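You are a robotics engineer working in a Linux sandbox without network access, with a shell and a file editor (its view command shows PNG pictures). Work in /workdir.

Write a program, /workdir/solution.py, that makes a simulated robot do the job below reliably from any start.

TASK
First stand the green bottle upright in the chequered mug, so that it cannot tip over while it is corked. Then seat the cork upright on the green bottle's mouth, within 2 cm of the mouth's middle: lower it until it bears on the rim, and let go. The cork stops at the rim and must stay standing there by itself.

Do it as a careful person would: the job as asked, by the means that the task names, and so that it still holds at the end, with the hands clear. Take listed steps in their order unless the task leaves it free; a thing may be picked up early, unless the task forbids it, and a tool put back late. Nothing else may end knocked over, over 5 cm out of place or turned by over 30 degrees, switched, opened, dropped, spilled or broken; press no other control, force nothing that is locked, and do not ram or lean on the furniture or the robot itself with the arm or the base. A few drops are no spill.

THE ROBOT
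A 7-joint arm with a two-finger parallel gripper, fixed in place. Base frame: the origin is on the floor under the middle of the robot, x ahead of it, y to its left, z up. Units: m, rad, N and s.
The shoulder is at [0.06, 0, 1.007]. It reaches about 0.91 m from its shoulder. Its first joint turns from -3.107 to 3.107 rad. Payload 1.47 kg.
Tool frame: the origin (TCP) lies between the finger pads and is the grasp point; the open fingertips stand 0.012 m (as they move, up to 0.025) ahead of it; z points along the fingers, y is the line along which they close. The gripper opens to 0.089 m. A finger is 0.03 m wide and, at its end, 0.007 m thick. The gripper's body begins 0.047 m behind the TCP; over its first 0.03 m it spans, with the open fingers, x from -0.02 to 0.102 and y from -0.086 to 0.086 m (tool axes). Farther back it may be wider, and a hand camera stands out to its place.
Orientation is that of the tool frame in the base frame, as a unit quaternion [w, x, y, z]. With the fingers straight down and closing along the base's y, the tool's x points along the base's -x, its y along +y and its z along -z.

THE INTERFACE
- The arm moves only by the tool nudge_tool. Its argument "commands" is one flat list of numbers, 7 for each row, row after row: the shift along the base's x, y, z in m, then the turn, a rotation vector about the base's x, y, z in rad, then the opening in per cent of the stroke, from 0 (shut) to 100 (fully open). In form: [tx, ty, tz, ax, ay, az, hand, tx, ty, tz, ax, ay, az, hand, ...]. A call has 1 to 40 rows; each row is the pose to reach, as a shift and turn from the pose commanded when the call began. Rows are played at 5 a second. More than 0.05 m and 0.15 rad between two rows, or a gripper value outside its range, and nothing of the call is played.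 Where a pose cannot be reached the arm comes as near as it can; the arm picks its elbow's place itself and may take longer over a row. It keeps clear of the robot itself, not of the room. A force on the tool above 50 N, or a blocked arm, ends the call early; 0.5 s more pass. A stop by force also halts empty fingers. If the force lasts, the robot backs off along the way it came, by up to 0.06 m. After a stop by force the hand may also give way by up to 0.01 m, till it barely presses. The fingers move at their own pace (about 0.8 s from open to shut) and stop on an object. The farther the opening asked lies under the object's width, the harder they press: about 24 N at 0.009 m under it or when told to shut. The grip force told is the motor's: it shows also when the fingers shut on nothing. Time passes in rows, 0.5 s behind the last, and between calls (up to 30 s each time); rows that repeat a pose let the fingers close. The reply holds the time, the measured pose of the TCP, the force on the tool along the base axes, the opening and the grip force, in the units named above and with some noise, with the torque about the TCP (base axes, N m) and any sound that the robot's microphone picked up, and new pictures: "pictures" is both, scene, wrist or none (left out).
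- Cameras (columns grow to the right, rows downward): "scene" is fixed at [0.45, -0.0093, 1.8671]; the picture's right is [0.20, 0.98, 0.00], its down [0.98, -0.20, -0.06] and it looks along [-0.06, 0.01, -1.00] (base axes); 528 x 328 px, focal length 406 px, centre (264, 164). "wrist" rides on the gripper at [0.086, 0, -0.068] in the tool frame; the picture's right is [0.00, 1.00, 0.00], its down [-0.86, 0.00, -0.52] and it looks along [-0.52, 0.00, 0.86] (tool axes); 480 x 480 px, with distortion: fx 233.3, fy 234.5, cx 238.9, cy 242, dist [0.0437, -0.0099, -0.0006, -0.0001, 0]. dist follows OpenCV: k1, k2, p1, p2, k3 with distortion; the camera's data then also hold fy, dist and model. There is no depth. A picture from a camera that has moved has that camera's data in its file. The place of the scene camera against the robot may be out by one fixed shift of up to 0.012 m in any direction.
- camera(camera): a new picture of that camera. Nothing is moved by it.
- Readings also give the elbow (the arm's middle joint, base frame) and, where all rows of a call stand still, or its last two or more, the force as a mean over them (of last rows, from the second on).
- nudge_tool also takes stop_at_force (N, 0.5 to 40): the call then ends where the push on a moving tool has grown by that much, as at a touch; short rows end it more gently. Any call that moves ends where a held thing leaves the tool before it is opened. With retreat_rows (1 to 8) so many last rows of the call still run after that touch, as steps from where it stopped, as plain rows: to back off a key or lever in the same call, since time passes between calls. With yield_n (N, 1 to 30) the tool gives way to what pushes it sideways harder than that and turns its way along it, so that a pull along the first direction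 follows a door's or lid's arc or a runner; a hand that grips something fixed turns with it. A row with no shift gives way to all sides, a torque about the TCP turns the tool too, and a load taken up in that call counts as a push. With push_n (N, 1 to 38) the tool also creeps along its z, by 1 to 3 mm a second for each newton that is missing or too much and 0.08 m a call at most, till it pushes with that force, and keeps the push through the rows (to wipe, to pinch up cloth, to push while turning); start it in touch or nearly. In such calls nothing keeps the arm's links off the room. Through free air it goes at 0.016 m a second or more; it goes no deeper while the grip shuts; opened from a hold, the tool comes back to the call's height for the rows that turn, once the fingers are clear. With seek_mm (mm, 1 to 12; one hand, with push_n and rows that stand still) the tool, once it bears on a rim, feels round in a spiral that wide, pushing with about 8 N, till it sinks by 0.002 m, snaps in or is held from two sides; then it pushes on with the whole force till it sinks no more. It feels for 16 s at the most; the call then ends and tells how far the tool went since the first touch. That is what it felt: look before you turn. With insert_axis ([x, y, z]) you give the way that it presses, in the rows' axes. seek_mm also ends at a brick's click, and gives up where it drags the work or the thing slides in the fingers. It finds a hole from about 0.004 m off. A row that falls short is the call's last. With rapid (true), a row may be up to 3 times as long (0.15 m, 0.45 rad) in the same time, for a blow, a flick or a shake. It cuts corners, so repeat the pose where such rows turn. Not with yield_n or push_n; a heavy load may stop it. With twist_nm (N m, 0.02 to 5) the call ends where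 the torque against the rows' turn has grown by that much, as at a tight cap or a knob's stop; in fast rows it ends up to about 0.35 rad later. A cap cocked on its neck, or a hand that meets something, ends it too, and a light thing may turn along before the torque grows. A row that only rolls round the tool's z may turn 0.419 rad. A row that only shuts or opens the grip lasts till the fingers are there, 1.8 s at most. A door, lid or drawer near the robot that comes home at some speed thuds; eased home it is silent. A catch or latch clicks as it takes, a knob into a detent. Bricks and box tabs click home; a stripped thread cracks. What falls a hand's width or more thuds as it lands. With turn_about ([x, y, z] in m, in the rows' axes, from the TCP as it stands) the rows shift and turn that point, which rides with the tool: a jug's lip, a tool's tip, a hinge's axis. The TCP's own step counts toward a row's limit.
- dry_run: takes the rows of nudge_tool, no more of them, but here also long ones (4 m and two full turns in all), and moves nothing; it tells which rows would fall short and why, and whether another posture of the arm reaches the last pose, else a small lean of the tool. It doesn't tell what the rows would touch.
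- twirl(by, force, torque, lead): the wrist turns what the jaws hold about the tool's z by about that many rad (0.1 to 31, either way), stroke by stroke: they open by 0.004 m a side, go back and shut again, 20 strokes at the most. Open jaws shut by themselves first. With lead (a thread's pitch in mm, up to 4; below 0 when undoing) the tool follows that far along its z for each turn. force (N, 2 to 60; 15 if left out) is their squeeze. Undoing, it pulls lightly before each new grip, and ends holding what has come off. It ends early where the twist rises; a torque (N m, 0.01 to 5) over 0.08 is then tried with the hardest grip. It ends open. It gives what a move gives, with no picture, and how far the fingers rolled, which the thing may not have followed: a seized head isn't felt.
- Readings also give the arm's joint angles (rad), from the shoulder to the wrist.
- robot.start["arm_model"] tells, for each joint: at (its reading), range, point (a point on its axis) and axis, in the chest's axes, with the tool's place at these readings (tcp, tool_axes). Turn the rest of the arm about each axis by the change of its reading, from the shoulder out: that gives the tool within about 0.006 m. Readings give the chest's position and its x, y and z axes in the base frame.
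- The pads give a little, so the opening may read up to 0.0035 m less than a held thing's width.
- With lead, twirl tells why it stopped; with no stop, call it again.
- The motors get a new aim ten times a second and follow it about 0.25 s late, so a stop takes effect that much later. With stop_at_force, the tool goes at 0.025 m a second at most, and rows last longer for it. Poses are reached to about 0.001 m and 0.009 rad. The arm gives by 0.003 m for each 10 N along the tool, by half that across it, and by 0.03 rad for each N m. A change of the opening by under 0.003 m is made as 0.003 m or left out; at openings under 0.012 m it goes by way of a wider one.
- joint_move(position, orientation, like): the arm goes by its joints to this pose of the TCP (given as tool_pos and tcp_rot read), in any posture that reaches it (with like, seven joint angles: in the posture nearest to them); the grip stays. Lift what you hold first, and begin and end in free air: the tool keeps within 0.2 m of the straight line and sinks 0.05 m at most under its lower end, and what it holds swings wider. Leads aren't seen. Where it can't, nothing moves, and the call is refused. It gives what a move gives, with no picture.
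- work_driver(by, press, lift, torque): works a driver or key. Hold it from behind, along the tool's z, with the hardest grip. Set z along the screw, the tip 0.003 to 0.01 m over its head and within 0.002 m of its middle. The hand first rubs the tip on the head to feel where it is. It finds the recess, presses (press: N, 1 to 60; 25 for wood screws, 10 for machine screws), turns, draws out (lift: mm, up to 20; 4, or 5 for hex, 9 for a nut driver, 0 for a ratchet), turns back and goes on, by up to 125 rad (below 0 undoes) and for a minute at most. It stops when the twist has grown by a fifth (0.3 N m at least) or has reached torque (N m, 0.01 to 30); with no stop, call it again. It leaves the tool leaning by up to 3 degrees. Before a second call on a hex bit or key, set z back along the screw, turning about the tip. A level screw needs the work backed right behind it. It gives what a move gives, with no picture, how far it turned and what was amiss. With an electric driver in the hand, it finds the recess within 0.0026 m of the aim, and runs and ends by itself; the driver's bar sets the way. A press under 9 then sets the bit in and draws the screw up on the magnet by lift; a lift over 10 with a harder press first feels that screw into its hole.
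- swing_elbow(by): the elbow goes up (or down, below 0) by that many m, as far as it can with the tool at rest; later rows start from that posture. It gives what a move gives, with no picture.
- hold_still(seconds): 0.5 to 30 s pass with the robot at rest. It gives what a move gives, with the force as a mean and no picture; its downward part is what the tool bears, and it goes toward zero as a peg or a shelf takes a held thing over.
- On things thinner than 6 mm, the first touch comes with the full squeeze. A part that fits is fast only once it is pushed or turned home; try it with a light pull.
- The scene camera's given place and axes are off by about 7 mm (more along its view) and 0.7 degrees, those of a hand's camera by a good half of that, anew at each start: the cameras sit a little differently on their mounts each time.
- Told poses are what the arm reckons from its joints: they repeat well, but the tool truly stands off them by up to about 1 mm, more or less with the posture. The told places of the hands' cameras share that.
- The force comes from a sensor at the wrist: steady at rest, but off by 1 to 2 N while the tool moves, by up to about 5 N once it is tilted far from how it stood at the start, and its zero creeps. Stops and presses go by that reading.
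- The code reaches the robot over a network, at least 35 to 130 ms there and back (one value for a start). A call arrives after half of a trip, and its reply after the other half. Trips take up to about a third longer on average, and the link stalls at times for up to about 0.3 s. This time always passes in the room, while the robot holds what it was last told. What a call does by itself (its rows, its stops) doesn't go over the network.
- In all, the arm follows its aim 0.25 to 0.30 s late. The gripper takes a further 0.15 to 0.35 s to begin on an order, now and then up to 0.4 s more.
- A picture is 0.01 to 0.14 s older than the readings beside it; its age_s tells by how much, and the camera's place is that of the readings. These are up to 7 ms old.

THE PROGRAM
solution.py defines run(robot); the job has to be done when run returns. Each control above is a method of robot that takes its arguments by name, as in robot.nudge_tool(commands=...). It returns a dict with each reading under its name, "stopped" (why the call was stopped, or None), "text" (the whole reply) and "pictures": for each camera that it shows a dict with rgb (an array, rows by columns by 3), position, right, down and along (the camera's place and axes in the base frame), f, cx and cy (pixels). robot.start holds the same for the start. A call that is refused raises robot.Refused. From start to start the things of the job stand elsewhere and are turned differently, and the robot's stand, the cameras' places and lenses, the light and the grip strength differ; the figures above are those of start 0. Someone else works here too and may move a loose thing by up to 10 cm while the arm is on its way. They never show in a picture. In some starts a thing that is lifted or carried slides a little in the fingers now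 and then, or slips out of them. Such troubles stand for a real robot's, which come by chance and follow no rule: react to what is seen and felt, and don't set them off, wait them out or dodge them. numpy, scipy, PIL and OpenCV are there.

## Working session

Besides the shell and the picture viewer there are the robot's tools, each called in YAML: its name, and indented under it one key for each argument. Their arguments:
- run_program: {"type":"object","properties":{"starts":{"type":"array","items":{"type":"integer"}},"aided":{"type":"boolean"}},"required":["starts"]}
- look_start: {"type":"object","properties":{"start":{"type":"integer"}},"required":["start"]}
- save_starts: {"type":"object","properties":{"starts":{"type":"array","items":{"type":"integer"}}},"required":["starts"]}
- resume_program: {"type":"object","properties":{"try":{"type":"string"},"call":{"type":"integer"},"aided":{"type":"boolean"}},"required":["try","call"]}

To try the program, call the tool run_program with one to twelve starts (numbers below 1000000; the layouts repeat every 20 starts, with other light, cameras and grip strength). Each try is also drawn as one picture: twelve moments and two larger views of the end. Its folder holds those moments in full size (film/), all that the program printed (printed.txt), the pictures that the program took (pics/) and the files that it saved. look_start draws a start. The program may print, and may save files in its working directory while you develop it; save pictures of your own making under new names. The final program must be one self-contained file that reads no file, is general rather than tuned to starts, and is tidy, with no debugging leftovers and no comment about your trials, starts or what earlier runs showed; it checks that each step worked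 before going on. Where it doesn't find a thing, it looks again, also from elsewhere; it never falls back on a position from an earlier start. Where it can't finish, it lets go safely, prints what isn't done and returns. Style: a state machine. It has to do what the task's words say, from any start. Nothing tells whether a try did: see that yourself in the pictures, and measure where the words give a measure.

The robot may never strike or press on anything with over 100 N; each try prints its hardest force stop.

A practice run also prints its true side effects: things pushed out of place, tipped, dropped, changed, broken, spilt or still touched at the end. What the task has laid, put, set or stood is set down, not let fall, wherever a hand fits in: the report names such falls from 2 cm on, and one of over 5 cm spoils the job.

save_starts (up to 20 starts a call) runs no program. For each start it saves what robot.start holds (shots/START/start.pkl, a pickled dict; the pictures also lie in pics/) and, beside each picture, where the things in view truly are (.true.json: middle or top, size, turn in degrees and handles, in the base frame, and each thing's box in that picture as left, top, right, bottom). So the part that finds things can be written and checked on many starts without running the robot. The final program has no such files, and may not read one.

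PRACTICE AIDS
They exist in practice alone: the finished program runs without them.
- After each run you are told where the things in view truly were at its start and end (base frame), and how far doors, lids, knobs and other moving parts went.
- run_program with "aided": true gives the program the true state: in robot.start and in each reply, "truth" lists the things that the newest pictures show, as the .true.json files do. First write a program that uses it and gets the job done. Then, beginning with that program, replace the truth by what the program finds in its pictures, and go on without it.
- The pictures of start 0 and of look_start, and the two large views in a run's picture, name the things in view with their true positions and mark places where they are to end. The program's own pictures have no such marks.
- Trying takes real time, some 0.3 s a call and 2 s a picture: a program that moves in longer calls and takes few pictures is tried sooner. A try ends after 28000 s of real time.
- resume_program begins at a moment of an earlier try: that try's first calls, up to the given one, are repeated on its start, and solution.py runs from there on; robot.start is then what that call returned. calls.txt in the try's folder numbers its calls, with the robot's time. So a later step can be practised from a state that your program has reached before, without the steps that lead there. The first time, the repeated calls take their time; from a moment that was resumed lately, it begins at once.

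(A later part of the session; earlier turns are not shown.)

```bash
cd /workdir; sed -n 1,205p runs/030_start130/log.txt | cut -c1-210
```

```text
== unfold green bottle
  #1 joint_move t6.3 [0.4357, 0.1367, 1.1504] w0.0888 F[0.0, 0.0, 0.0] q[ 0.3 -0.2  0.1  1.8  0.   1.6  2.6]  
  #2 nudge_tool t7.5 [0.4357, 0.1367, 1.1503] w0.0888 F[0.0, 0.0, 0.0] q[ 0.3 -0.2  0.1  1.8  0.   1.6  2.6]  
== survey green bottle
  #3 shot 0 b[0.662, -0.219, 0.862]0 m[0.58, 0.06, 0.758] c[0.5, 0.35, 0.765]0
  #4 nudge_tool t10.2 [0.4514, -0.083, 1.15] w0.0888 F[0.0, 0.0, 0.1] q[ 0.  -0.2 -0.2  1.8 -0.   1.6  2.7]  
  #5 shot 1 b[0.662, -0.219, 0.862]0 m[0.58, 0.06, 0.758] c[0.5, 0.35, 0.765]0
  #6 nudge_tool t12.8 [0.3421, -0.2833, 1.1501] w0.0888 F[-0.2, 0.0, 0.1] q[-0.2 -0.3 -0.5  1.8 -0.1  1.6  2.8]  
  #7 shot 2 b[0.662, -0.219, 0.862]0 m[0.58, 0.06, 0.758] c[0.5, 0.35, 0.765]0
     search chequered mug 0.95 False 3 8 1.8s
     fit ed mug [0.5822 0.06   0.75  ] ax[0. 0. 1.] s0.95 l0.62 d [6.2 0.  0. ]
     search green bottle 0.95 False 3 8 0.2s
     fit bottle [ 0.6652 -0.2195  0.75  ] ax[0. 0. 1.] s0.97 l0.73 d [2.2 2.5 0. ]
     search other bottle 0.95 False 3 8 1.8s
     fit bottle [0.7529 0.3521 0.75  ] ax[0. 0. 1.] s1.00 l0.71 d [2.9 1.1 0. ]
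     search cork 0.95 False 3 8 1.6s
     fit cork [0.5012 0.3512 0.75  ] ax[0. 0. 1.] s1.00 l0.49 d [0.2 0.2 0. ]
== resume green bottle
== approach green bottle
  #8 dry every row is in reach
  #9 nudge_tool t23.7 [0.6412, -0.2228, 1.0118] w0.0888 F[0.1, -0.4, -0.3] q[-0.1  0.3 -0.3  1.7  0.4  0.9  2.4]  
  #10 shot 3 b[0.662, -0.219, 0.862]0 m[0.58, 0.06, 0.758] c[0.5, 0.35, 0.765]0
     fit bottle [ 0.6636 -0.219   0.75  ] ax[0. 0. 1.] s0.93 l0.67 d [-1.6  0.5  0. ]
== close_in green bottle
  #11 nudge_tool t27.5 [0.6631, -0.2186, 0.9502] w0.0888 F[-0.2, -0.4, -0.1] q[-0.1  0.4 -0.3  1.7  0.5  0.8  2.3]  
  #12 shot 4 b[0.662, -0.219, 0.862]0 m[0.58, 0.06, 0.758] c[0.5, 0.35, 0.765]0
     fit bottle [ 0.6625 -0.2192  0.75  ] ax[0. 0. 1.] s0.96 l0.63 d [-1.1 -0.2  0. ]
== grip green bottle
  #13 nudge_tool t30.4 [0.663, -0.2187, 0.9504] w0.0281 F[-0.2, -0.6, 0.1] q[-0.1  0.4 -0.3  1.7  0.5  0.8  2.3]  
  #14 nudge_tool t31.9 [0.6634, -0.2191, 0.9803] w0.0275 F[0.0, -0.3, -2.7] q[-0.1  0.4 -0.3  1.7  0.4  0.8  2.3]  
  #15 shot 5 b[0.661, -0.219, 0.87]1 m[0.58, 0.06, 0.758] c[0.5, 0.35, 0.765]0
     fit bottle [0.0855 0.0014 0.2064] ax[-0.375 -0.005 -0.927] s0.90 inhand d [ 9.3  1.4 21.1]
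== lower green bottle
  #16 nudge_tool t34.1 [0.664, -0.2193, 0.9729] w0.0275 F[0.2, -0.2, -2.3] q[-0.1  0.4 -0.3  1.7  0.4  0.8  2.3] stopped in row 6: the force on the tool changed by as much as was aske 
  #17 shot 6 b[0.661, -0.218, 0.863]1 m[0.58, 0.06, 0.758] c[0.5, 0.35, 0.765]0
     fit bottle [0.0856 0.0024 0.2058] ax[-0.371 -0.011 -0.929] s0.96 inhand d [ 0.1  1.  -0.6]
== release green bottle
  #18 nudge_tool t36.3 [0.664, -0.2193, 0.9728] w0.0629 F[0.1, -0.4, 0.0] q[-0.1  0.4 -0.3  1.7  0.4  0.8  2.3]  
  #19 nudge_tool t38.1 [0.6391, -0.2225, 1.0332] w0.0629 F[-0.1, -0.3, -0.1] q[-0.1  0.3 -0.4  1.7  0.4  0.9  2.4]  
  #20 nudge_tool t40.0 [0.6392, -0.2224, 1.0331] w0.0888 F[-0.1, -0.3, -0.1] q[-0.1  0.3 -0.4  1.7  0.4  0.9  2.4]  
== approach green bottle
  #21 dry every row is in reach
  #22 nudge_tool t41.4 [0.6368, -0.2214, 1.0125] w0.0888 F[0.0, -0.3, 0.0] q[-0.1  0.3 -0.4  1.7  0.4  0.9  2.4]  
  #23 shot 7 b[0.661, -0.216, 0.862]0 m[0.58, 0.06, 0.758] c[0.5, 0.35, 0.765]0
     fit bottle [ 0.6617 -0.2155  0.75  ] ax[0. 0. 1.] s0.99 l0.68 d [0.3 2.3 0. ]
== close_in green bottle
  #24 nudge_tool t45.2 [0.6613, -0.2152, 0.95] w0.0888 F[-0.1, -0.5, -0.2] q[-0.1  0.4 -0.3  1.7  0.5  0.8  2.3]  
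  #25 shot 8 b[0.661, -0.216, 0.862]0 m[0.58, 0.06, 0.758] c[0.5, 0.35, 0.765]0
     fit bottle [ 0.6619 -0.2159  0.75  ] ax[0. 0. 1.] s0.96 l0.66 d [ 0.2 -0.4  0. ]
== grip green bottle
  #26 nudge_tool t47.8 [0.6613, -0.2156, 0.9505] w0.0281 F[0.1, -0.9, 0.5] q[-0.1  0.4 -0.3  1.7  0.5  0.8  2.3]  
  #27 nudge_tool t49.3 [0.6614, -0.2154, 0.9816] w0.0273 F[0.3, -0.2, 1.5] q[-0.1  0.3 -0.3  1.7  0.4  0.8  2.4]  
  #28 shot 9 b[0.659, -0.216, 0.863]0 m[0.58, 0.06, 0.758] c[0.5, 0.35, 0.765]0
     fit bottle [0.0886 0.001  0.2129] ax[-0.375 -0.004 -0.927] s0.96 inhand d [13.7  1.  26.9]
== lower green bottle
  #29 nudge_tool t50.8 [0.6614, -0.2162, 0.9817] w0.0273 F[0.3, -0.5, -0.9] q[-0.1  0.3 -0.3  1.7  0.4  0.8  2.4] stopped in row 3: the force on the tool changed by as much as was aske 
  #30 shot 10 b[0.659, -0.216, 0.863]0 m[0.58, 0.06, 0.758] c[0.5, 0.35, 0.765]0
     fit bottle [0.0882 0.0017 0.2131] ax[-0.37  -0.005 -0.929] s0.95 inhand d [-0.4  0.6  0.1]
== release green bottle
  #31 nudge_tool t53.0 [0.6617, -0.2161, 0.9816] w0.0629 F[-0.1, -0.6, -0.1] q[-0.1  0.4 -0.3  1.7  0.4  0.8  2.3]  
  #32 nudge_tool t54.9 [0.6372, -0.2194, 1.0421] w0.0629 F[-0.1, -0.4, -0.3] q[-0.1  0.2 -0.4  1.7  0.4  1.   2.4]  
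  #33 nudge_tool t56.5 [0.6372, -0.2194, 1.0421] w0.0888 F[0.0, -0.3, -0.1] q[-0.1  0.2 -0.4  1.7  0.4  1.   2.4]  
== approach green bottle
  #34 dry every row is in reach
  #35 nudge_tool t57.9 [0.6337, -0.2192, 1.0116] w0.0888 F[0.0, -0.6, -0.2] q[-0.1  0.2 -0.4  1.7  0.4  0.9  2.4]  
  #36 shot 11 b[0.659, -0.214, 0.862]0 m[0.58, 0.06, 0.758] c[0.5, 0.35, 0.765]0
     fit bottle [ 0.6601 -0.2139  0.75  ] ax[0. 0. 1.] s0.97 l0.66 d [1.1 1.7 0. ]
== close_in green bottle
  #37 nudge_tool t61.7 [0.6606, -0.2138, 0.9505] w0.0888 F[0.0, -0.7, 0.1] q[-0.1  0.4 -0.3  1.7  0.5  0.8  2.3]  
  #38 shot 12 b[0.659, -0.214, 0.862]0 m[0.58, 0.06, 0.758] c[0.5, 0.35, 0.765]0
     fit bottle [ 0.6597 -0.2141  0.75  ] ax[0. 0. 1.] s0.92 l0.65 d [-0.4 -0.1  0. ]
== grip green bottle
  #39 nudge_tool t64.4 [0.6603, -0.2137, 0.9507] w0.0281 F[0.1, -0.8, -0.1] q[-0.1  0.4 -0.3  1.7  0.5  0.8  2.3]  
  #40 nudge_tool t65.9 [0.6601, -0.2136, 0.9793] w0.0275 F[0.0, -0.4, -2.9] q[-0.1  0.3 -0.3  1.7  0.4  0.8  2.4]  
  #41 shot 13 b[0.662, -0.215, 0.867]1 m[0.58, 0.06, 0.758] c[0.5, 0.35, 0.765]0
     fit bottle [ 0.0817 -0.0029  0.2093] ax[-0.369  0.013 -0.929] s0.91 inhand d [ 5.7 -2.9 23.6]
== lower green bottle
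  #42 nudge_tool t68.0 [0.6595, -0.2139, 0.9753] w0.0275 F[0.2, -0.7, -0.1] q[-0.1  0.3 -0.3  1.7  0.4  0.8  2.3] stopped in row 6: the force on the tool changed by as much as was aske 
  #43 shot 14 b[0.661, -0.214, 0.863]1 m[0.58, 0.06, 0.758] c[0.5, 0.35, 0.765]0
     fit bottle [ 0.0818 -0.003   0.2101] ax[-0.366  0.015 -0.93 ] s0.92 inhand d [ 0.1 -0.1  0.7]
== release green bottle
  #44 nudge_tool t70.5 [0.6595, -0.2136, 0.9753] w0.0629 F[-0.3, -0.4, -0.1] q[-0.1  0.3 -0.3  1.7  0.4  0.8  2.3]  
  #45 nudge_tool t72.3 [0.6349, -0.2167, 1.0357] w0.0629 F[-0.2, -0.6, -0.2] q[-0.1  0.2 -0.4  1.7  0.4  0.9  2.4]  
  #46 nudge_tool t74.0 [0.6349, -0.2167, 1.0358] w0.0888 F[-0.1, -0.6, -0.3] q[-0.1  0.2 -0.4  1.7  0.4  0.9  2.4]  
== approach green bottle
  #47 dry every row is in reach
  #48 nudge_tool t75.4 [0.6375, -0.2181, 1.0121] w0.0888 F[-0.1, -0.5, -0.1] q[-0.1  0.3 -0.4  1.7  0.4  0.9  2.4]  
  #49 shot 15 b[0.662, -0.215, 0.862]0 m[0.58, 0.06, 0.758] c[0.5, 0.35, 0.765]0
     fit bottle [ 0.6627 -0.2153  0.75  ] ax[0. 0. 1.] s0.95 l0.66 d [ 0.9 -0.9  0. ]
== close_in green bottle
  #50 nudge_tool t79.2 [0.6628, -0.215, 0.9494] w0.0888 F[-0.1, -0.5, -0.1] q[-0.1  0.4 -0.3  1.7  0.5  0.8  2.3]  
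  #51 shot 16 b[0.662, -0.215, 0.862]0 m[0.58, 0.06, 0.758] c[0.5, 0.35, 0.765]0
     fit bottle [ 0.6631 -0.2156  0.75  ] ax[0. 0. 1.] s0.86 l0.55 d [ 0.4 -0.3  0. ]
== grip green bottle
  #52 nudge_tool t81.9 [0.6625, -0.2154, 0.95] w0.0281 F[-0.2, -0.3, -0.2] q[-0.1  0.4 -0.3  1.7  0.5  0.8  2.3]  
  #53 nudge_tool t83.5 [0.6627, -0.2152, 0.981] w0.0273 F[0.1, -0.9, 1.2] q[-0.1  0.4 -0.3  1.7  0.4  0.8  2.3]  
  #54 shot 17 b[0.663, -0.216, 0.863]0 m[0.58, 0.06, 0.758] c[0.5, 0.35, 0.765]0
     fit bottle [ 0.0861 -0.0018  0.2101] ax[-0.379  0.008 -0.925] s0.93 inhand d [11.1 -1.8 24.6]
== lower green bottle
  #55 nudge_tool t85.0 [0.6627, -0.2154, 0.981] w0.0273 F[0.3, -0.7, 0.6] q[-0.1  0.4 -0.3  1.7  0.4  0.8  2.3] stopped in row 3: the force on the tool changed by as much as was aske 
  #56 shot 18 b[0.663, -0.216, 0.863]0 m[0.58, 0.06, 0.758] c[0.5, 0.35, 0.765]0
     fit bottle [ 0.0866 -0.0018  0.2133] ax[-0.375  0.007 -0.927] s0.91 inhand d [ 0.5 -0.   3.2]
== release green bottle
  #57 nudge_tool t87.3 [0.6625, -0.2152, 0.981] w0.0624 F[-0.2, -0.4, -0.1] q[-0.1  0.4 -0.3  1.7  0.4  0.8  2.3]  
  #58 nudge_tool t89.1 [0.6384, -0.2191, 1.0413] w0.0624 F[0.0, -0.5, -0.1] q[-0.1  0.2 -0.4  1.7  0.4  1.   2.4]  
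  #59 nudge_tool t91.0 [0.6385, -0.2191, 1.0412] w0.0883 F[-0.1, -0.5, -0.3] q[-0.1  0.2 -0.4  1.7  0.4  1.   2.4]  
== approach green bottle
  #60 dry every row is in reach
  #61 nudge_tool t92.4 [0.6376, -0.2192, 1.0124] w0.0883 F[-0.2, -0.5, -0.3] q[-0.1  0.3 -0.4  1.7  0.4  0.9  2.4]  
  #62 shot 19 b[0.663, -0.216, 0.862]0 m[0.58, 0.06, 0.758] c[0.5, 0.35, 0.765]0
     fit bottle [ 0.6642 -0.216   0.75  ] ax[0. 0. 1.] s0.98 l0.68 d [ 1.1 -0.1  0. ]
== close_in green bottle
  #63 nudge_tool t96.3 [0.6641, -0.2166, 0.9507] w0.0883 F[-0.2, -0.6, 0.0] q[-0.1  0.4 -0.3  1.7  0.5  0.8  2.3]  
  #64 shot 20 b[0.663, -0.216, 0.862]0 m[0.58, 0.06, 0.758] c[0.5, 0.35, 0.765]0
     fit bottle [ 0.6635 -0.2161  0.75  ] ax[0. 0. 1.] s0.91 l0.64 d [-0.7 -0.2  0. ]
== grip green bottle
  #65 nudge_tool t99.0 [0.6642, -0.2163, 0.9499] w0.0275 F[-0.1, -0.6, -0.1] q[-0.1  0.4 -0.3  1.7  0.5  0.8  2.3]  
  #66 nudge_tool t100.5 [0.664, -0.2157, 0.9799] w0.0275 F[-0.2, -0.4, -2.8] q[-0.1  0.4 -0.4  1.7  0.4  0.8  2.3]  
  #67 shot 21 b[0.663, -0.216, 0.893]0 m[0.58, 0.06, 0.758] c[0.5, 0.35, 0.765]0
     fit bottle [ 0.0745 -0.0007  0.1858] ax[-0.373  0.005 -0.928] s0.89 inhand d [-0.6 -0.7  0.5]
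== DROP bottle
  #68 nudge_tool t104.5 [0.4885, -0.2159, 0.9746] w0.0275 F[-0.1, -0.4, -2.9] q[-0.1 -0.2 -0.4  2.3  0.2  0.7  2.3]  
  #69 nudge_tool t106.6 [0.5832, -0.2006, 0.9515] w0.0275 F[-0.2, -0.1, -2.8] q[-0.1  0.4 -0.3  1.5  0.1  1.3  2.6]  
  #70 nudge_tool t108.7 [0.5829, -0.2011, 0.9511] w0.088 F[-0.1, 0.0, -0.2] q[-0.1  0.4 -0.3  1.5  0.1  1.3  2.6]  
  #71 nudge_tool t110.1 [0.5826, -0.2011, 1.0318] w0.088 F[-0.2, -0.1, -0.2] q[-0.1  0.4 -0.4  1.3  0.1  1.5  2.6]  
  #72 hold_still t113.8 [0.5826, -0.2009, 1.0315] w0.088 F[-0.3, -0.2, -0.1] q[-0.1  0.4 -0.4  1.3  0.1  1.5  2.6]  
== after_slip green bottle
  #73 nudge_tool t115.8 [0.5547, -0.0487, 1.0995] w0.088 F[-0.2, -0.2, 0.0] q[ 0.1  0.1 -0.2  1.6  0.   1.5  2.6]  
  #74 nudge_tool t117.1 [0.5547, -0.0491, 1.0993] w0.088 F[-0.2, -0.1, 0.0] q[ 0.1  0.1 -0.2  1.6  0.   1.5  2.6]  
== resume green bottle
== find green bottle
  #75 dry every row is in reach
  #76 nudge_tool t118.2 [0.5547, -0.0502, 1.1001] w0.088 F[-0.2, -0.2, -0.1] q[ 0.1  0.1 -0.2  1.6  0.   1.5  2.6]  
  #77 shot 22 b[0.641, -0.2, 0.78]90 m[0.58, 0.06, 0.758] c[0.5, 0.35, 0.765]0
  #78 dry every row is in reach
  #79 nudge_tool t120.7 [0.3932, -0.1434, 1.0997] w0.088 F[0.2, -0.1, 0.0] q[-0.  -0.4 -0.3  2.  -0.1  1.5  2.8]  
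  #80 shot 23 b[0.641, -0.2, 0.78]90 m[0.58, 0.06, 0.758] c[0.5, 0.35, 0.765]0
  #81 dry every row is in reach
  #82 nudge_tool t123.2 [0.4361, -0.3262, 1.1007] w0.088 F[-0.1, 0.0, 0.0] q[-0.2  0.1 -0.5  1.6  0.   1.5  2.6]  
  #83 shot 24 b[0.641, -0.2, 0.78]90 m[0.58, 0.06, 0.758] c[0.5, 0.35, 0.765]0
     search green bottle 0.25 True 3 8 13.9s
     fit bottle [ 0.5312 -0.2095  0.7792] ax[0.996 0.093 0.   ] s1.00 l0.77 d [ -51.  -269.5   21.2]
== resume green bottle
== approach green bottle
  #84 nudge_tool t139.4 [0.427, -0.3182, 1.1503] w0.088 F[-0.1, 0.0, -0.2] q[-0.2  0.1 -0.5  1.4  0.   1.7  2.6]  
  #85 joint_move t143.8 [0.4531, -0.1465, 1.1501] w0.088 F[-0.1, -0.1, -0.1] q[-0.4 -0.2  0.   1.7  0.   1.6 -0.5]  
  #86 dry every row is in reach
  #87 nudge_tool t147.3 [0.6041, -0.2024, 0.8463] w0.088 F[0.0, -0.6, -0.3] q[-0.5  0.3  0.2  2.2  1.1  0.2 -1.5]  
  #88 shot 25 b[0.641, -0.2, 0.78]90 m[0.58, 0.06, 0.758] c[0.5, 0.35, 0.765]0
     fit bottle [ 0.5288 -0.2108  0.7792] ax[0.995 0.098 0.   ] s0.92 l0.70 d [-2.4 -1.3  0. ]
== close_in green bottle
  #89 nudge_tool t154.1 [0.6456, -0.1999, 0.7832] w0.088 F[0.2, -0.8, -0.1] q[-0.5  0.6  0.3  2.   1.2  0.1 -1.6]  
  #90 shot 26 b[0.641, -0.2, 0.78]90 m[0.58, 0.06, 0.758] c[0.5, 0.35, 0.765]0
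     fit bottle [ 0.5282 -0.2092  0.7792] ax[0.996 0.089 0.   ] s0.98 l0.75 d [-0.6  1.5  0. ]
== grip green bottle
  #91 nudge_tool t158.9 [0.6453, -0.1997, 0.783] w0.0589 F[0.0, -0.8, -0.2] q[-0.5  0.6  0.3  2.   1.2  0.1 -1.6]  
  #92 nudge_tool t160.3 [0.6452, -0.1995, 0.8129] w0.0589 F[-0.1, -0.7, -2.9] q[-0.5  0.5  0.2  2.   1.1  0.2 -1.5]  
  #93 shot 27 b[0.641, -0.2, 0.81]90 m[0.58, 0.06, 0.758] c[0.5, 0.35, 0.765]0
     fit bottle [-0.0981 -0.0013 -0.0648] ax[0.819 0.01  0.574] s0.97 inhand d [ 0.3 -1.3 -0.6]
== carry green bottle
  #94 dry every row is in reach
  #95 nudge_tool t166.7 [0.5533, -0.2731, 1.0179] w0.0589 F[0.1, 0.0, -2.9] q[-0.1  0.2 -0.2  1.8 -0.6  1.1  1.6]  
  #96 nudge_tool t169.2 [0.5422, -0.2801, 0.8405] w0.0589 F[-0.2, 0.4, -2.9] q[-0.1  0.5 -0.3  1.9 -0.6  0.9  2. ]  
  #97 shot 28 b[0.544, -0.275, 0.836]86 m[0.58, 0.06, 0.758] c[0.5, 0.35, 0.765]0
     fit bottle [-0.0978 -0.0015 -0.064 ] ax[0.823 0.012 0.568] s0.87 inhand d [ 0.3 -0.2  0.9]
== aim green bottle
  #98 nudge_tool t170.9 [0.5432, -0.2805, 0.8147] w0.0589 F[-0.1, 0.3, -2.9] q[-0.1  0.5 -0.3  1.9 -0.6  0.8  2. ]  
  #99 shot 29 b[0.545, -0.276, 0.81]86 m[0.58, 0.06, 0.758] c[0.5, 0.35, 0.765]0
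     fit bottle [-0.0979 -0.0018 -0.0662] ax[0.829 0.014 0.559] s0.96 inhand d [-0.1 -0.3 -2.2]
== lower green bottle
  #100 nudge_tool t174.7 [0.5427, -0.2798, 0.7907] w0.0589 F[-0.1, 0.3, -2.6] q[-0.1  0.6 -0.3  1.9 -0.6  0.8  2. ] stopped in row 15: the force on the tool changed by as much as was ask 
  #101 shot 30 b[0.544, -0.275, 0.786]87 m[0.58, 0.06, 0.758] c[0.5, 0.35, 0.765]0
     fit bottle [-0.0994 -0.0011 -0.0677] ax[0.833 0.01  0.553] s0.94 inhand d [-1.5  0.7 -1.5]
== release green bottle
  #102 nudge_tool t176.9 [0.5427, -0.2799, 0.7907] w0.0888 F[0.0, 0.1, -0.2] q[-0.1  0.6 -0.3  1.9 -0.6  0.8  2. ]  
  #103 nudge_tool t178.8 [0.5543, -0.2445, 0.8441] w0.0888 F[-0.1, 0.1, -0.2] q[-0.   0.5 -0.3  1.9 -0.6  0.9  2. ]  
  #104 nudge_tool t180.0 [0.5542, -0.245, 0.844] w0.0888 F[-0.1, 0.2, -0.2] q[-0.   0.5 -0.3  1.9 -0.6  0.9  2. ]  
== approach green bottle
  #105 nudge_tool t183.1 [0.5246, -0.2392, 1.1503] w0.0888 F[-0.1, 0.3, -0.3] q[ 0.   0.2 -0.3  1.4 -0.6  1.6  1.7]  
  #106 joint_move t187.8 [0.4175, -0.2205, 1.1496] w0.0888 F[0.0, 0.1, -0.4] q[-0.4 -0.2 -0.1  1.7 -0.   1.6 -1.8]  
  #107 dry every row is in reach
  #108 nudge_tool t191.4 [0.5373, -0.295, 0.8456] w0.0888 F[-0.1, -0.4, -0.3] q[-0.6  0.6 -0.2  1.6  0.5  1.2 -2.2]  
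  #109 shot 31 b[0.544, -0.276, 0.779]90 m[0.58, 0.06, 0.758] c[0.5, 0.35, 0.765]0
     fit bottle [ 0.5783 -0.1705  0.7792] ax[-0.312 -0.95   0.   ] s0.96 l0.72 d [-2.4 -4.8  0. ]
== close_in green bottle
  #110 nudge_tool t198.7 [0.5453, -0.2715, 0.7837] w0.0888 F[-0.1, -0.4, -0.1] q[-0.5  0.6 -0.1  1.7  0.6  1.  -2.3]  
  #111 shot 32 b[0.544, -0.276, 0.779]90 m[0.58, 0.06, 0.758] c[0.5, 0.35, 0.765]0
     fit bottle [ 0.5784 -0.1711  0.7792] ax[-0.315 -0.949  0.   ] s0.86 l0.66 d [ 0.2 -0.6  0. ]
== grip green bottle
  #112 nudge_tool t203.1 [0.5452, -0.2717, 0.784] w0.0589 F[-0.2, -0.5, -0.1] q[-0.6  0.6 -0.1  1.7  0.6  1.  -2.3]  
  #113 nudge_tool t204.6 [0.5449, -0.2725, 0.8142] w0.0589 F[-0.1, -0.2, -2.9] q[-0.5  0.6 -0.1  1.7  0.6  1.1 -2.2]  
  #114 shot 33 b[0.544, -0.276, 0.81]90 m[0.58, 0.06, 0.758] c[0.5, 0.35, 0.765]0
     fit bottle [0.0944 0.0002 0.051 ] ax[-0.906 -0.002 -0.423] s0.81 inhand d [0.5 0.2 1.8]
== carry green bottle
  #115 dry every row is in reach
  #116 nudge_tool t207.7 [0.5198, -0.2512, 1.0591] w0.0 F[-0.2, -0.5, -0.5] q[-0.6  0.3 -0.2  1.5  0.4  1.6 -2. ] stopped in row 9: the held thing left the tool; the commanded pose is  
== after_slip green bottle
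  #117 nudge_tool t209.4 [0.4828, -0.221, 1.1504] w0.0 F[0.2, -0.3, -0.1] q[-0.6  0.1 -0.2  1.4  0.4  1.8 -1.9]  
  #118 joint_move t215.4 [0.471, -0.0852, 1.1499] w0.0 F[-0.1, -0.1, -0.2] q[-0.2 -0.2 -0.   1.7  0.   1.6  2.7]  
  #119 nudge_tool t217.0 [0.5477, -0.1007, 1.0994] w0.0 F[0.0, -0.2, 0.1] q[-0.2  0.1 -0.   1.6 -0.   1.5  2.7]  
  #120 nudge_tool t219.5 [0.5475, -0.1008, 1.0996] w0.0888 F[0.1, -0.1, -0.3] q[-0.2  0.1 -0.   1.6 -0.   1.5  2.7]  
== resume green bottle
== find green bottle
  #121 dry every row is in reach
  #122 nudge_tool t220.6 [0.5475, -0.101, 1.101] w0.0888 F[0.2, 0.0, -0.2] q[-0.2  0.1 -0.   1.6  0.   1.5  2.7]  
```

View /workdir/runs/030_start130/film.png

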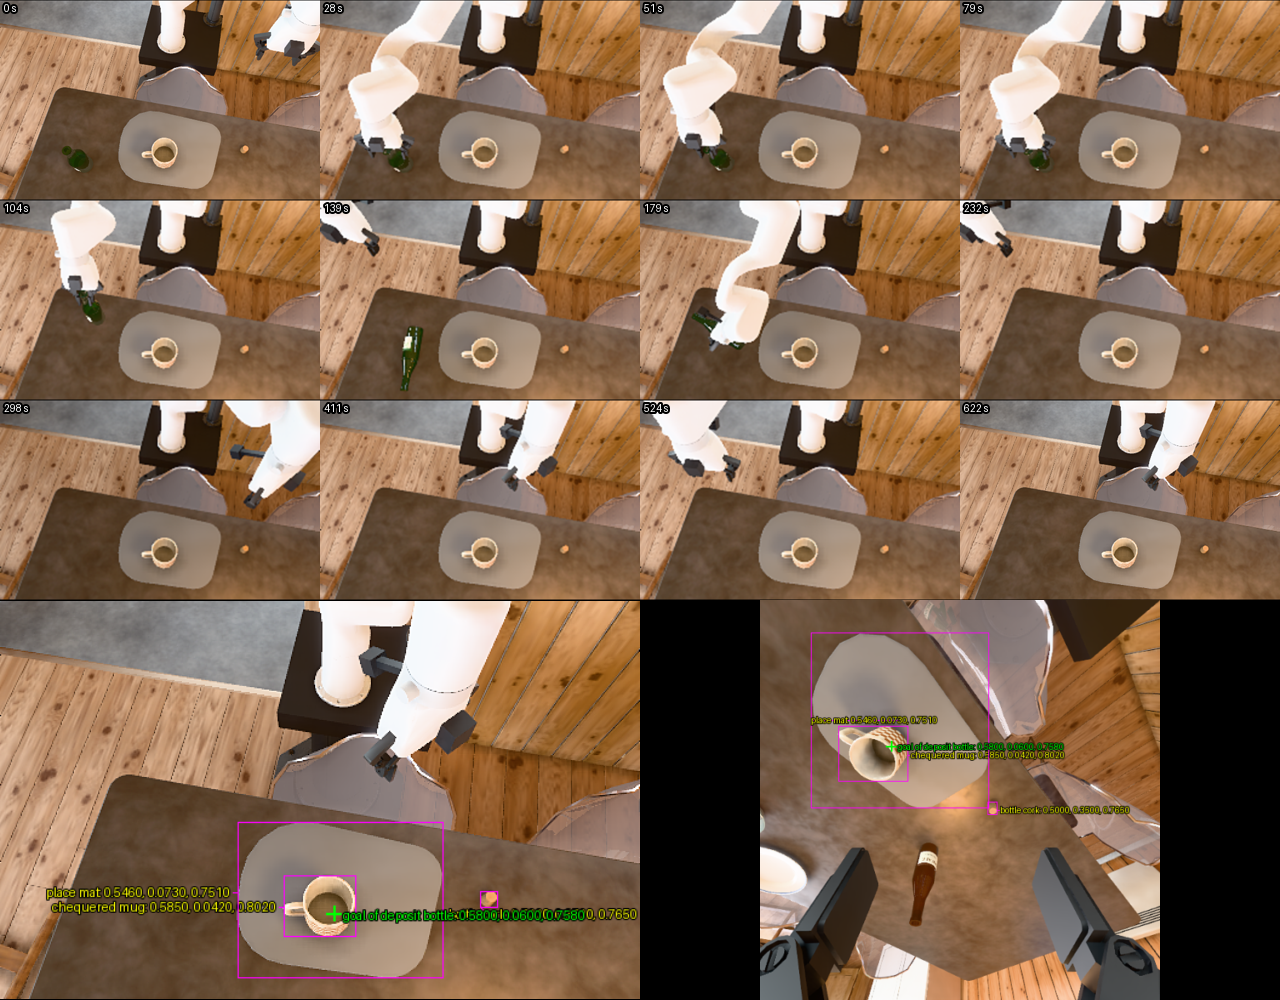

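run_program:
  starts: [8000,8001,8002,8003,8004,8005,8006,8007,8008,8009,8010,8011]

```text
start 8000: the program ran to its end; ended at 97 s after 65 calls; force stops 0; side effects: none; picture: runs/031_start8000/film.png
truly, at the start (base frame, m): deposit bottle middle [0.5, -0.268, 0.862], turned 175.0 degrees; table mug top [0.63, 0.11, 0.758], turned -75.0 degrees; bottle cork middle [0.55, 0.4, 0.765], turned -90.0 degrees
truly, at the end (base frame, m): deposit bottle middle [0.629, 0.107, 0.87], turned -147.0 degrees; bottle cork middle [0.629, 0.108, 0.998], turned -118.0 degrees; chequered mug middle [0.635, 0.092, 0.802], turned -75.0 degrees; place mat middle [0.596, 0.124, 0.751], turned -90.0 degrees
The green bottle stands in the mug and the cork stands on its mouth.

start 8001: the program ran to its end; ended at 87 s after 52 calls; force stops 0; side effects: none; picture: runs/031_start8001/film.png
truly, at the start (base frame, m): deposit bottle middle [0.802, -0.232, 0.862], turned -111.0 degrees; table mug top [0.58, 0.01, 0.758], turned -75.0 degrees; bottle cork middle [0.5, 0.3, 0.765], turned -90.0 degrees
truly, at the end (base frame, m): deposit bottle middle [0.584, 0.013, 0.87], turned -93.0 degrees; bottle cork middle [0.585, 0.013, 0.998], turned -123.0 degrees; chequered mug middle [0.585, -0.008, 0.802], turned -75.0 degrees; place mat middle [0.546, 0.023, 0.751], turned -90.0 degrees
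The green bottle stands in the mug and the cork stands on its mouth.

start 8002: the program ran to its end; ended at 91 s after 54 calls; force stops 0; side effects: none; picture: runs/031_start8002/film.png
truly, at the start (base frame, m): deposit bottle middle [0.842, -0.147, 0.862], turned -162.0 degrees; table mug top [0.63, 0.06, 0.758], turned -75.0 degrees; bottle cork middle [0.55, 0.35, 0.765], turned -90.0 degrees
truly, at the end (base frame, m): deposit bottle middle [0.634, 0.058, 0.87], turned -145.0 degrees; bottle cork middle [0.635, 0.059, 0.998], turned -120.0 degrees; chequered mug middle [0.635, 0.042, 0.802], turned -75.0 degrees; place mat middle [0.596, 0.073, 0.751], turned -90.0 degrees
The green bottle stands in the mug and the cork stands on its mouth.

start 8003: the program ran to its end; ended at 85 s after 52 calls; force stops 0; side effects: none; picture: runs/031_start8003/film.png
truly, at the start (base frame, m): deposit bottle middle [0.432, -0.237, 0.862], turned -28.0 degrees; table mug top [0.58, 0.11, 0.758], turned -75.0 degrees; bottle cork middle [0.5, 0.4, 0.765], turned -90.0 degrees; chequered mug middle [0.585, 0.092, 0.802], turned -75.0 degrees
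truly, at the end (base frame, m): deposit bottle middle [0.58, 0.108, 0.87], turned 17.0 degrees; bottle cork middle [0.581, 0.109, 0.998], turned -120.0 degrees; chequered mug middle [0.585, 0.092, 0.802], turned -75.0 degrees; place mat middle [0.546, 0.123, 0.751], turned -90.0 degrees
The green bottle stands in the mug and the cork stands on its mouth.

start 8004: the program ran to its end; ended at 83 s after 52 calls; force stops 0; side effects: none; picture: runs/031_start8004/film.png
truly, at the start (base frame, m): deposit bottle middle [0.749, -0.338, 0.862], turned -69.0 degrees; table mug top [0.58, 0.06, 0.758], turned -75.0 degrees; bottle cork middle [0.5, 0.35, 0.765], turned -90.0 degrees; chequered mug middle [0.585, 0.042, 0.802], turned -75.0 degrees
truly, at the end (base frame, m): deposit bottle middle [0.585, 0.062, 0.87], turned -36.0 degrees; bottle cork middle [0.585, 0.062, 0.998], turned -122.0 degrees; chequered mug middle [0.585, 0.042, 0.802], turned -75.0 degrees; place mat middle [0.546, 0.073, 0.751], turned -90.0 degrees
The green bottle stands in the mug and the cork stands on its mouth.

start 8005: the program ran to its end; ended at 87 s after 52 calls; force stops 0; side effects: none; picture: runs/031_start8005/film.png
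truly, at the start (base frame, m): deposit bottle middle [0.446, -0.249, 0.862], turned -152.0 degrees; table mug top [0.58, 0.06, 0.758], turned -75.0 degrees; bottle cork middle [0.5, 0.35, 0.765], turned -90.0 degrees
truly, at the end (base frame, m): deposit bottle middle [0.577, 0.06, 0.87], turned -117.0 degrees; bottle cork middle [0.578, 0.061, 0.998], turned -122.0 degrees; chequered mug middle [0.585, 0.042, 0.802], turned -75.0 degrees; place mat middle [0.546, 0.073, 0.751], turned -90.0 degrees
The green bottle stands in the mug and the cork stands on its mouth.

start 8006: the program ran to its end; ended at 114 s after 69 calls; force stops 0; side effects: none; picture: runs/031_start8006/film.png
truly, at the start (base frame, m): deposit bottle middle [0.816, -0.1, 0.862], turned 131.0 degrees; table mug top [0.63, 0.06, 0.758], turned -75.0 degrees; bottle cork middle [0.55, 0.35, 0.765], turned -90.0 degrees
truly, at the end (base frame, m): deposit bottle middle [0.638, 0.061, 0.87], turned 150.0 degrees; bottle cork middle [0.639, 0.062, 0.998], turned -120.0 degrees; chequered mug middle [0.635, 0.042, 0.802], turned -75.0 degrees; place mat middle [0.596, 0.073, 0.751], turned -90.0 degrees
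The green bottle stands in the mug and the cork stands on its mouth.

start 8007: the program ran to its end; ended at 91 s after 58 calls; force stops 0; side effects: none; picture: runs/031_start8007/film.png
truly, at the start (base frame, m): deposit bottle middle [0.538, -0.259, 0.862], turned 40.0 degrees; table mug top [0.58, 0.01, 0.758], turned -75.0 degrees; bottle cork middle [0.5, 0.3, 0.765], turned -90.0 degrees
truly, at the end (base frame, m): deposit bottle middle [0.579, 0.007, 0.87], turned 70.0 degrees; bottle cork middle [0.58, 0.008, 0.998], turned -125.0 degrees; chequered mug middle [0.585, -0.008, 0.802], turned -75.0 degrees; place mat middle [0.546, 0.024, 0.751], turned -90.0 degrees
The green bottle stands in the mug and the cork stands on its mouth.

start 8008: the program ran to its end; ended at 97 s after 67 calls; force stops 0; side effects: none; picture: runs/031_start8008/film.png
truly, at the start (base frame, m): deposit bottle middle [0.462, -0.331, 0.862], turned -137.0 degrees; table mug top [0.58, 0.06, 0.758], turned -75.0 degrees; bottle cork middle [0.5, 0.35, 0.765], turned -90.0 degrees
truly, at the end (base frame, m): deposit bottle middle [0.579, 0.056, 0.87], turned -91.0 degrees; bottle cork middle [0.58, 0.056, 0.998], turned -111.0 degrees; chequered mug middle [0.585, 0.042, 0.802], turned -75.0 degrees; place mat middle [0.546, 0.073, 0.751], turned -90.0 degrees
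The green bottle stands in the mug and the cork stands on its mouth.

start 8009: the program ran to its end; ended at 101 s after 65 calls; force stops 0; side effects: none; picture: runs/031_start8009/film.png
truly, at the start (base frame, m): deposit bottle middle [0.38, -0.305, 0.862], turned -126.0 degrees; table mug top [0.53, 0.01, 0.758], turned -75.0 degrees; bottle cork middle [0.45, 0.3, 0.765], turned -90.0 degrees
truly, at the end (base frame, m): deposit bottle middle [0.529, 0.009, 0.87], turned -81.0 degrees; bottle cork middle [0.529, 0.008, 0.998], turned -125.0 degrees; chequered mug middle [0.535, -0.008, 0.802], turned -75.0 degrees; place mat middle [0.496, 0.023, 0.751], turned -90.0 degrees
The green bottle stands in the mug and the cork stands on its mouth.

start 8010: the program ran to its end; ended at 81 s after 52 calls; force stops 0; side effects: none; picture: runs/031_start8010/film.png
truly, at the start (base frame, m): deposit bottle middle [0.662, -0.219, 0.862], turned 8.0 degrees; table mug top [0.58, 0.06, 0.758], turned -75.0 degrees; bottle cork middle [0.5, 0.35, 0.765], turned -90.0 degrees
truly, at the end (base frame, m): deposit bottle middle [0.579, 0.058, 0.87], turned 32.0 degrees; bottle cork middle [0.579, 0.057, 0.998], turned -122.0 degrees; chequered mug middle [0.585, 0.042, 0.802], turned -75.0 degrees; place mat middle [0.546, 0.073, 0.751], turned -90.0 degrees
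The green bottle stands in the mug and the cork stands on its mouth.

start 8011: the program ran to its end; ended at 80 s after 52 calls; force stops 0; side effects: none; picture: runs/031_start8011/film.png
truly, at the start (base frame, m): deposit bottle middle [0.54, -0.242, 0.862], turned 112.0 degrees; table mug top [0.58, 0.11, 0.758], turned -75.0 degrees; bottle cork middle [0.5, 0.4, 0.765], turned -90.0 degrees
truly, at the end (base frame, m): deposit bottle middle [0.58, 0.109, 0.87], turned 151.0 degrees; bottle cork middle [0.58, 0.11, 0.998], turned -121.0 degrees; chequered mug middle [0.585, 0.092, 0.802], turned -75.0 degrees; place mat middle [0.546, 0.123, 0.751], turned -90.0 degrees
The green bottle stands in the mug and the cork stands on its mouth.
```

```bash
cd /workdir; for s in 8000 8002 8006 8007 8008 8009; do echo "=== $s"; cut -c1-150 runs/031_start$s/calls.txt | awk '{printf "%s | ", $0} END {print ""}' | cut -c1-2600; done; ls runs/031_start8006
```

```text
=== 8000
1 2.5 s joint_move | 2 4.5 s nudge_tool | 3 4.5 s camera | 4 7.0 s nudge_tool | 5 7.0 s camera | 6 9.5 s nudge_tool | 7 9.5 s camera | 8 16.3 s dry_run | 9 18.5 s nudge_tool | 10 18.6 s camera | 11 22.2 s nudge_tool | 12 22.2 s camera | 13 24.8 s nudge_tool | 14 26.2 s nudge_tool | 15 26.2 s camera | 16 28.1 s nudge_tool | 17 28.2 s camera | 18 30.2 s nudge_tool | 19 32.1 s nudge_tool | 20 33.7 s nudge_tool | 21 33.9 s dry_run | 22 34.9 s nudge_tool | 23 35.0 s camera | 24 38.6 s nudge_tool | 25 38.6 s camera | 26 40.9 s nudge_tool | 27 42.3 s nudge_tool | 28 42.3 s camera | 29 42.6 s dry_run | 30 46.6 s nudge_tool | 31 46.6 s camera | 32 49.5 s nudge_tool | 33 49.5 s camera | 34 54.4 s nudge_tool | 35 56.5 s nudge_tool | 36 56.6 s camera | 37 58.7 s nudge_tool | 38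 60.5 s nudge_tool | 39 62.3 s nudge_tool | 40 64.5 s nudge_tool | 41 64.5 s camera | 42 66.1 s nudge_tool | 43 66.2 s camera | 44 66.5 s dry_run | 45 70.9 s nudge_tool | 46 71.0 s camera | 47 73.8 s nudge_tool | 48 73.9 s camera | 49 76.5 s nudge_tool | 50 77.9 s nudge_tool | 51 77.9 s camera | 52 78.1 s dry_run | 53 82.7 s nudge_tool | 54 82.7 s camera | 55 84.4 s nudge_tool | 56 84.4 s camera | 57 87.2 s nudge_tool | 58 87.2 s camera | 59 89.3 s nudge_tool | 60 91.1 s nudge_tool | 61 92.9 s nudge_tool | 62 94.9 s nudge_tool | 63 95.0 s camera | 64 96.6 s nudge_tool | 65 96.8 s camera | 
=== 8002
1 6.5 s joint_move | 2 7.7 s nudge_tool | 3 7.8 s camera | 4 10.2 s nudge_tool | 5 10.3 s camera | 6 12.8 s nudge_tool | 7 12.9 s camera | 8 19.6 s dry_run | 9 24.1 s nudge_tool | 10 24.1 s camera | 11 30.4 s nudge_tool | 12 30.5 s camera | 13 31.6 s nudge_tool | 14 31.6 s camera | 15 34.1 s nudge_tool | 16 35.5 s nudge_tool | 17 35.6 s camera | 18 35.9 s dry_run | 19 38.9 s nudge_tool | 20 39.0 s camera | 21 41.4 s nudge_tool | 22 41.4 s camera | 23 46.2 s nudge_tool | 24 48.6 s nudge_tool | 25 48.7 s camera | 26 50.7 s nudge_tool | 27 52.5 s nudge_tool | 28 54.4 s nudge_tool | 29 58.4 s nudge_tool | 30 58.5 s camera | 31 60.1 s nudge_tool | 32 60.2 s camera | 33 60.6 s dry_run | 34 64.9 s nudge_tool | 35 64.9 s camera | 36 67.8 s nudge_tool | 37 67.9 s camera | 38 70.6 s nudge_tool | 39 72.0 s nudge_tool | 40 72.1 s camera | 41 72.2 s dry_run | 42 76.9 s nudge_tool | 43 77.0 s camera | 44 78.7 s nudge_tool | 45 78.8 s camera | 46 81.6 s nudge_tool | 47 81.7 s camera | 48 83.8 s nudge_tool | 49 85.6 s nudge_tool | 50 87.4 s nudge_tool | 51 89.4 s nudge_tool | 52 89.5 s camera | 53 91.1 s nudge_tool | 54 91.2 s camera | 
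=== 8006
1 6.4 s joint_move | 2 7.7 s nudge_tool | 3 7.8 s camera | 4 10.4 s nudge_tool | 5 10.5 s camera | 6 13.1 s nudge_tool | 7 13.2 s camera | 8 20.3 s dry_run | 9 24.4 s nudge_tool | 10 24.5 s camera | 11 30.1 s nudge_tool | 12 30.3 s camera | 13 31.7 s nudge_tool | 14 31.9 s camera | 15 34.2 s nudge_tool | 16 35.8 s nudge_tool | 17 36.0 s camera | 18 37.8 s nudge_tool | 19 37.9 s camera | 20 40.0 s nudge_tool | 21 41.9 s nudge_tool | 22 43.7 s nudge_tool | 23 44.1 s dry_run | 24 45.2 s nudge_tool | 25 45.4 s camera | 26 51.5 s nudge_tool | 27 51.7 s camera | 28 53.0 s nudge_tool | 29 53.2 s camera | 30 55.7 s nudge_tool | 31 57.2 s nudge_tool | 32 57.4 s camera | 33 57.7 s dry_run | 34 60.6 s nudge_tool | 35 60.8 s camera | 36 63.2 s nudge_tool | 37 63.3 s camera | 38 68.0 s nudge_tool | 39 70.1 s nudge_tool | 40 70.3 s camera | 41 72.5 s nudge_tool | 42 74.4 s nudge_tool | 43 76.2 s nudge_tool | 44 79.8 s nudge_tool | 45 79.9 s camera | 46 81.8 s nudge_tool | 47 82.0 s camera | 48 82.5 s dry_run | 49 87.0 s nudge_tool | 50 87.2 s camera | 51 90.1 s nudge_tool | 52 90.3 s camera | 53 93.0 s nudge_tool | 54 94.5 s nudge_tool | 55 94.6 s camera | 56 94.9 s dry_run | 57 99.5 s nudge_tool | 58 99.7 s camera | 59 101.4 s nudge_tool | 60 101.6 s camera | 61 104.2 s nudge_tool | 62 104.3 s camera | 63 106.5 s nudge_tool | 64 108.3 s nudge_tool | 65 110.3 s nudge_tool | 66 112.3 s nudge_tool | 67 112.5 s camera | 68 114.2 s nudge_tool | 69 114.4 s camera | 
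=== 8007
1 2.1 s joint_move | 2 3.4 s nudge_tool | 3 3.5 s camera | 4 6.0 s nudge_tool | 5 6.1 s camera | 6 8.6 s nudge_tool | 7 8.7 s camera | 8 15.7 s dry_run | 9 18.1 s nudge_tool | 10 18.2 s camera | 11 21.9 s nudge_tool | 12 22.0 s camera | 13 24.7 s nudge_tool | 14 26.1 s nudge_tool | 15 26.3 s camera | 16 26.6 s dry_run | 17 29.4 s nudge_tool | 18 29.6 s camera | 19 32.1 s nudge_tool | 20 32.2 s camera | 21 37.0 s nudge_tool | 22 39.5 s nudge_tool | 23 39.6 s camera | 24 41.7 s nudge_tool | 25 43.6 s nudge_tool | 26 45.5 s nudge_tool | 27 47.7 s nudge_tool | 28 47.8 s camera | 29 49.5 s nudge_tool | 30 49.6 s camera | 31 50.0 s dry_run | 32 54.3 s nudge_tool | 33 54.4 s camera | 34 57.3 s nudge_tool | 35 57.4 s camera | 36 59.4 s nudge_tool | 37 59.6 s dry_run | 38 63.9 s nudge_tool | 39 64.1 s camera | 40 67.0 s nudge_tool | 41 67.1 s camera | 42 69.4 s nudge_tool | 43 70.9 s nudge_tool | 44 71.0 s camera | 45 71.2 s dry_run | 46 75.4 s nudge_tool | 47 75.5 s camera | 48 77.2 s nudge_tool | 49 77.3 s camera | 50 80.2 s nudge_tool | 51 80.3 s camera | 52 82.7 s nudge_tool | 53 84.5 s nudge_tool | 54 86.4 s nudge_tool | 55 88.5 s nudge_tool | 56 88.6 s camera | 57 90.4 s nudge_tool | 58 90.5 s camera | 
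=== 8008
1 2.8 s joint_move | 2 4.0 s nudge_tool | 3 4.0 s camera | 4 6.4 s nudge_tool | 5 6.5 s camera | 6 8.9 s nudge_tool | 7 9.0 s camera | 8 15.9 s dry_run | 9 17.9 s nudge_tool | 10 17.9 s camera | 11 21.6 s nudge_tool | 12 21.7 s camera | 13 23.9 s nudge_tool | 14 25.3 s nudge_tool | 15 25.4 s camera | 16 25.7 s dry_run | 17 29.5 s nudge_tool | 18 29.6 s camera | 19 32.0 s nudge_tool | 20 32.1 s camera | 21 37.0 s nudge_tool | 22 39.5 s nudge_tool | 23 39.5 s camera | 24 41.6 s nudge_tool | 25 43.4 s nudge_tool | 26 45.0 s nudge_tool | 27 47.1 s nudge_tool | 28 47.2 s camera | 29 48.8 s nudge_tool | 30 48.8 s camera | 31 49.2 s dry_run | 32 53.6 s nudge_tool | 33 53.6 s camera | 34 56.4 s nudge_tool | 35 56.5 s camera | 36 58.3 s nudge_tool | 37 58.4 s dry_run | 38 61.9 s nudge_tool | 39 62.0 s camera | 40 62.0 s dry_run | 41 64.2 s nudge_tool | 42 64.3 s camera | 43 64.3 s dry_run | 44 66.5 s nudge_tool | 45 66.5 s camera | 46 67.9 s dry_run | 47 71.3 s nudge_tool | 48 71.4 s camera | 49 74.2 s nudge_tool | 50 74.2 s camera | 51 76.9 s nudge_tool | 52 78.2 s nudge_tool | 53 78.3 s camera | 54 78.5 s dry_run | 55 83.1 s nudge_tool | 56 83.1 s camera | 57 84.8 s nudge_tool | 58 84.8 s camera | 59 87.6 s nudge_tool | 60 87.6 s camera | 61 89.7 s nudge_tool | 62 91.5 s nudge_tool | 63 93.2 s nudge_tool | 64 95.2 s nudge_tool | 65 95.3 s camera | 66 96.9 s nudge_tool | 67 96.9 s camera | 
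=== 8009
1 2.2 s joint_move | 2 3.4 s nudge_tool | 3 3.6 s camera | 4 6.1 s nudge_tool | 5 6.2 s camera | 6 8.7 s nudge_tool | 7 8.8 s camera | 8 15.7 s dry_run | 9 17.5 s nudge_tool | 10 17.7 s camera | 11 21.4 s nudge_tool | 12 21.7 s camera | 13 24.3 s nudge_tool | 14 25.7 s nudge_tool | 15 25.9 s camera | 16 27.2 s nudge_tool | 17 27.4 s camera | 18 29.4 s nudge_tool | 19 31.3 s nudge_tool | 20 33.0 s nudge_tool | 21 33.3 s dry_run | 22 34.4 s nudge_tool | 23 34.5 s camera | 24 38.3 s nudge_tool | 25 38.4 s camera | 26 41.1 s nudge_tool | 27 42.6 s nudge_tool | 28 42.8 s camera | 29 43.2 s dry_run | 30 46.8 s nudge_tool | 31 47.0 s camera | 32 49.8 s nudge_tool | 33 50.0 s camera | 34 55.0 s nudge_tool | 35 57.4 s nudge_tool | 36 57.5 s camera | 37 59.7 s nudge_tool | 38 61.5 s nudge_tool | 39 63.4 s nudge_tool | 40 65.8 s nudge_tool | 41 66.0 s camera | 42 67.7 s nudge_tool | 43 67.8 s camera | 44 68.3 s dry_run | 45 72.5 s nudge_tool | 46 72.7 s camera | 47 75.6 s nudge_tool | 48 75.7 s camera | 49 78.3 s nudge_tool | 50 79.8 s nudge_tool | 51 80.0 s camera | 52 80.2 s dry_run | 53 84.9 s nudge_tool | 54 85.0 s camera | 55 86.7 s nudge_tool | 56 86.9 s camera | 57 89.9 s nudge_tool | 58 90.0 s camera | 59 92.4 s nudge_tool | 60 94.3 s nudge_tool | 61 96.3 s nudge_tool | 62 98.6 s nudge_tool | 63 98.8 s camera | 64 100.5 s nudge_tool | 65 100.6 s camera | 
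calls.txt
film
film.png
pics
printed.txt
solution.py
```

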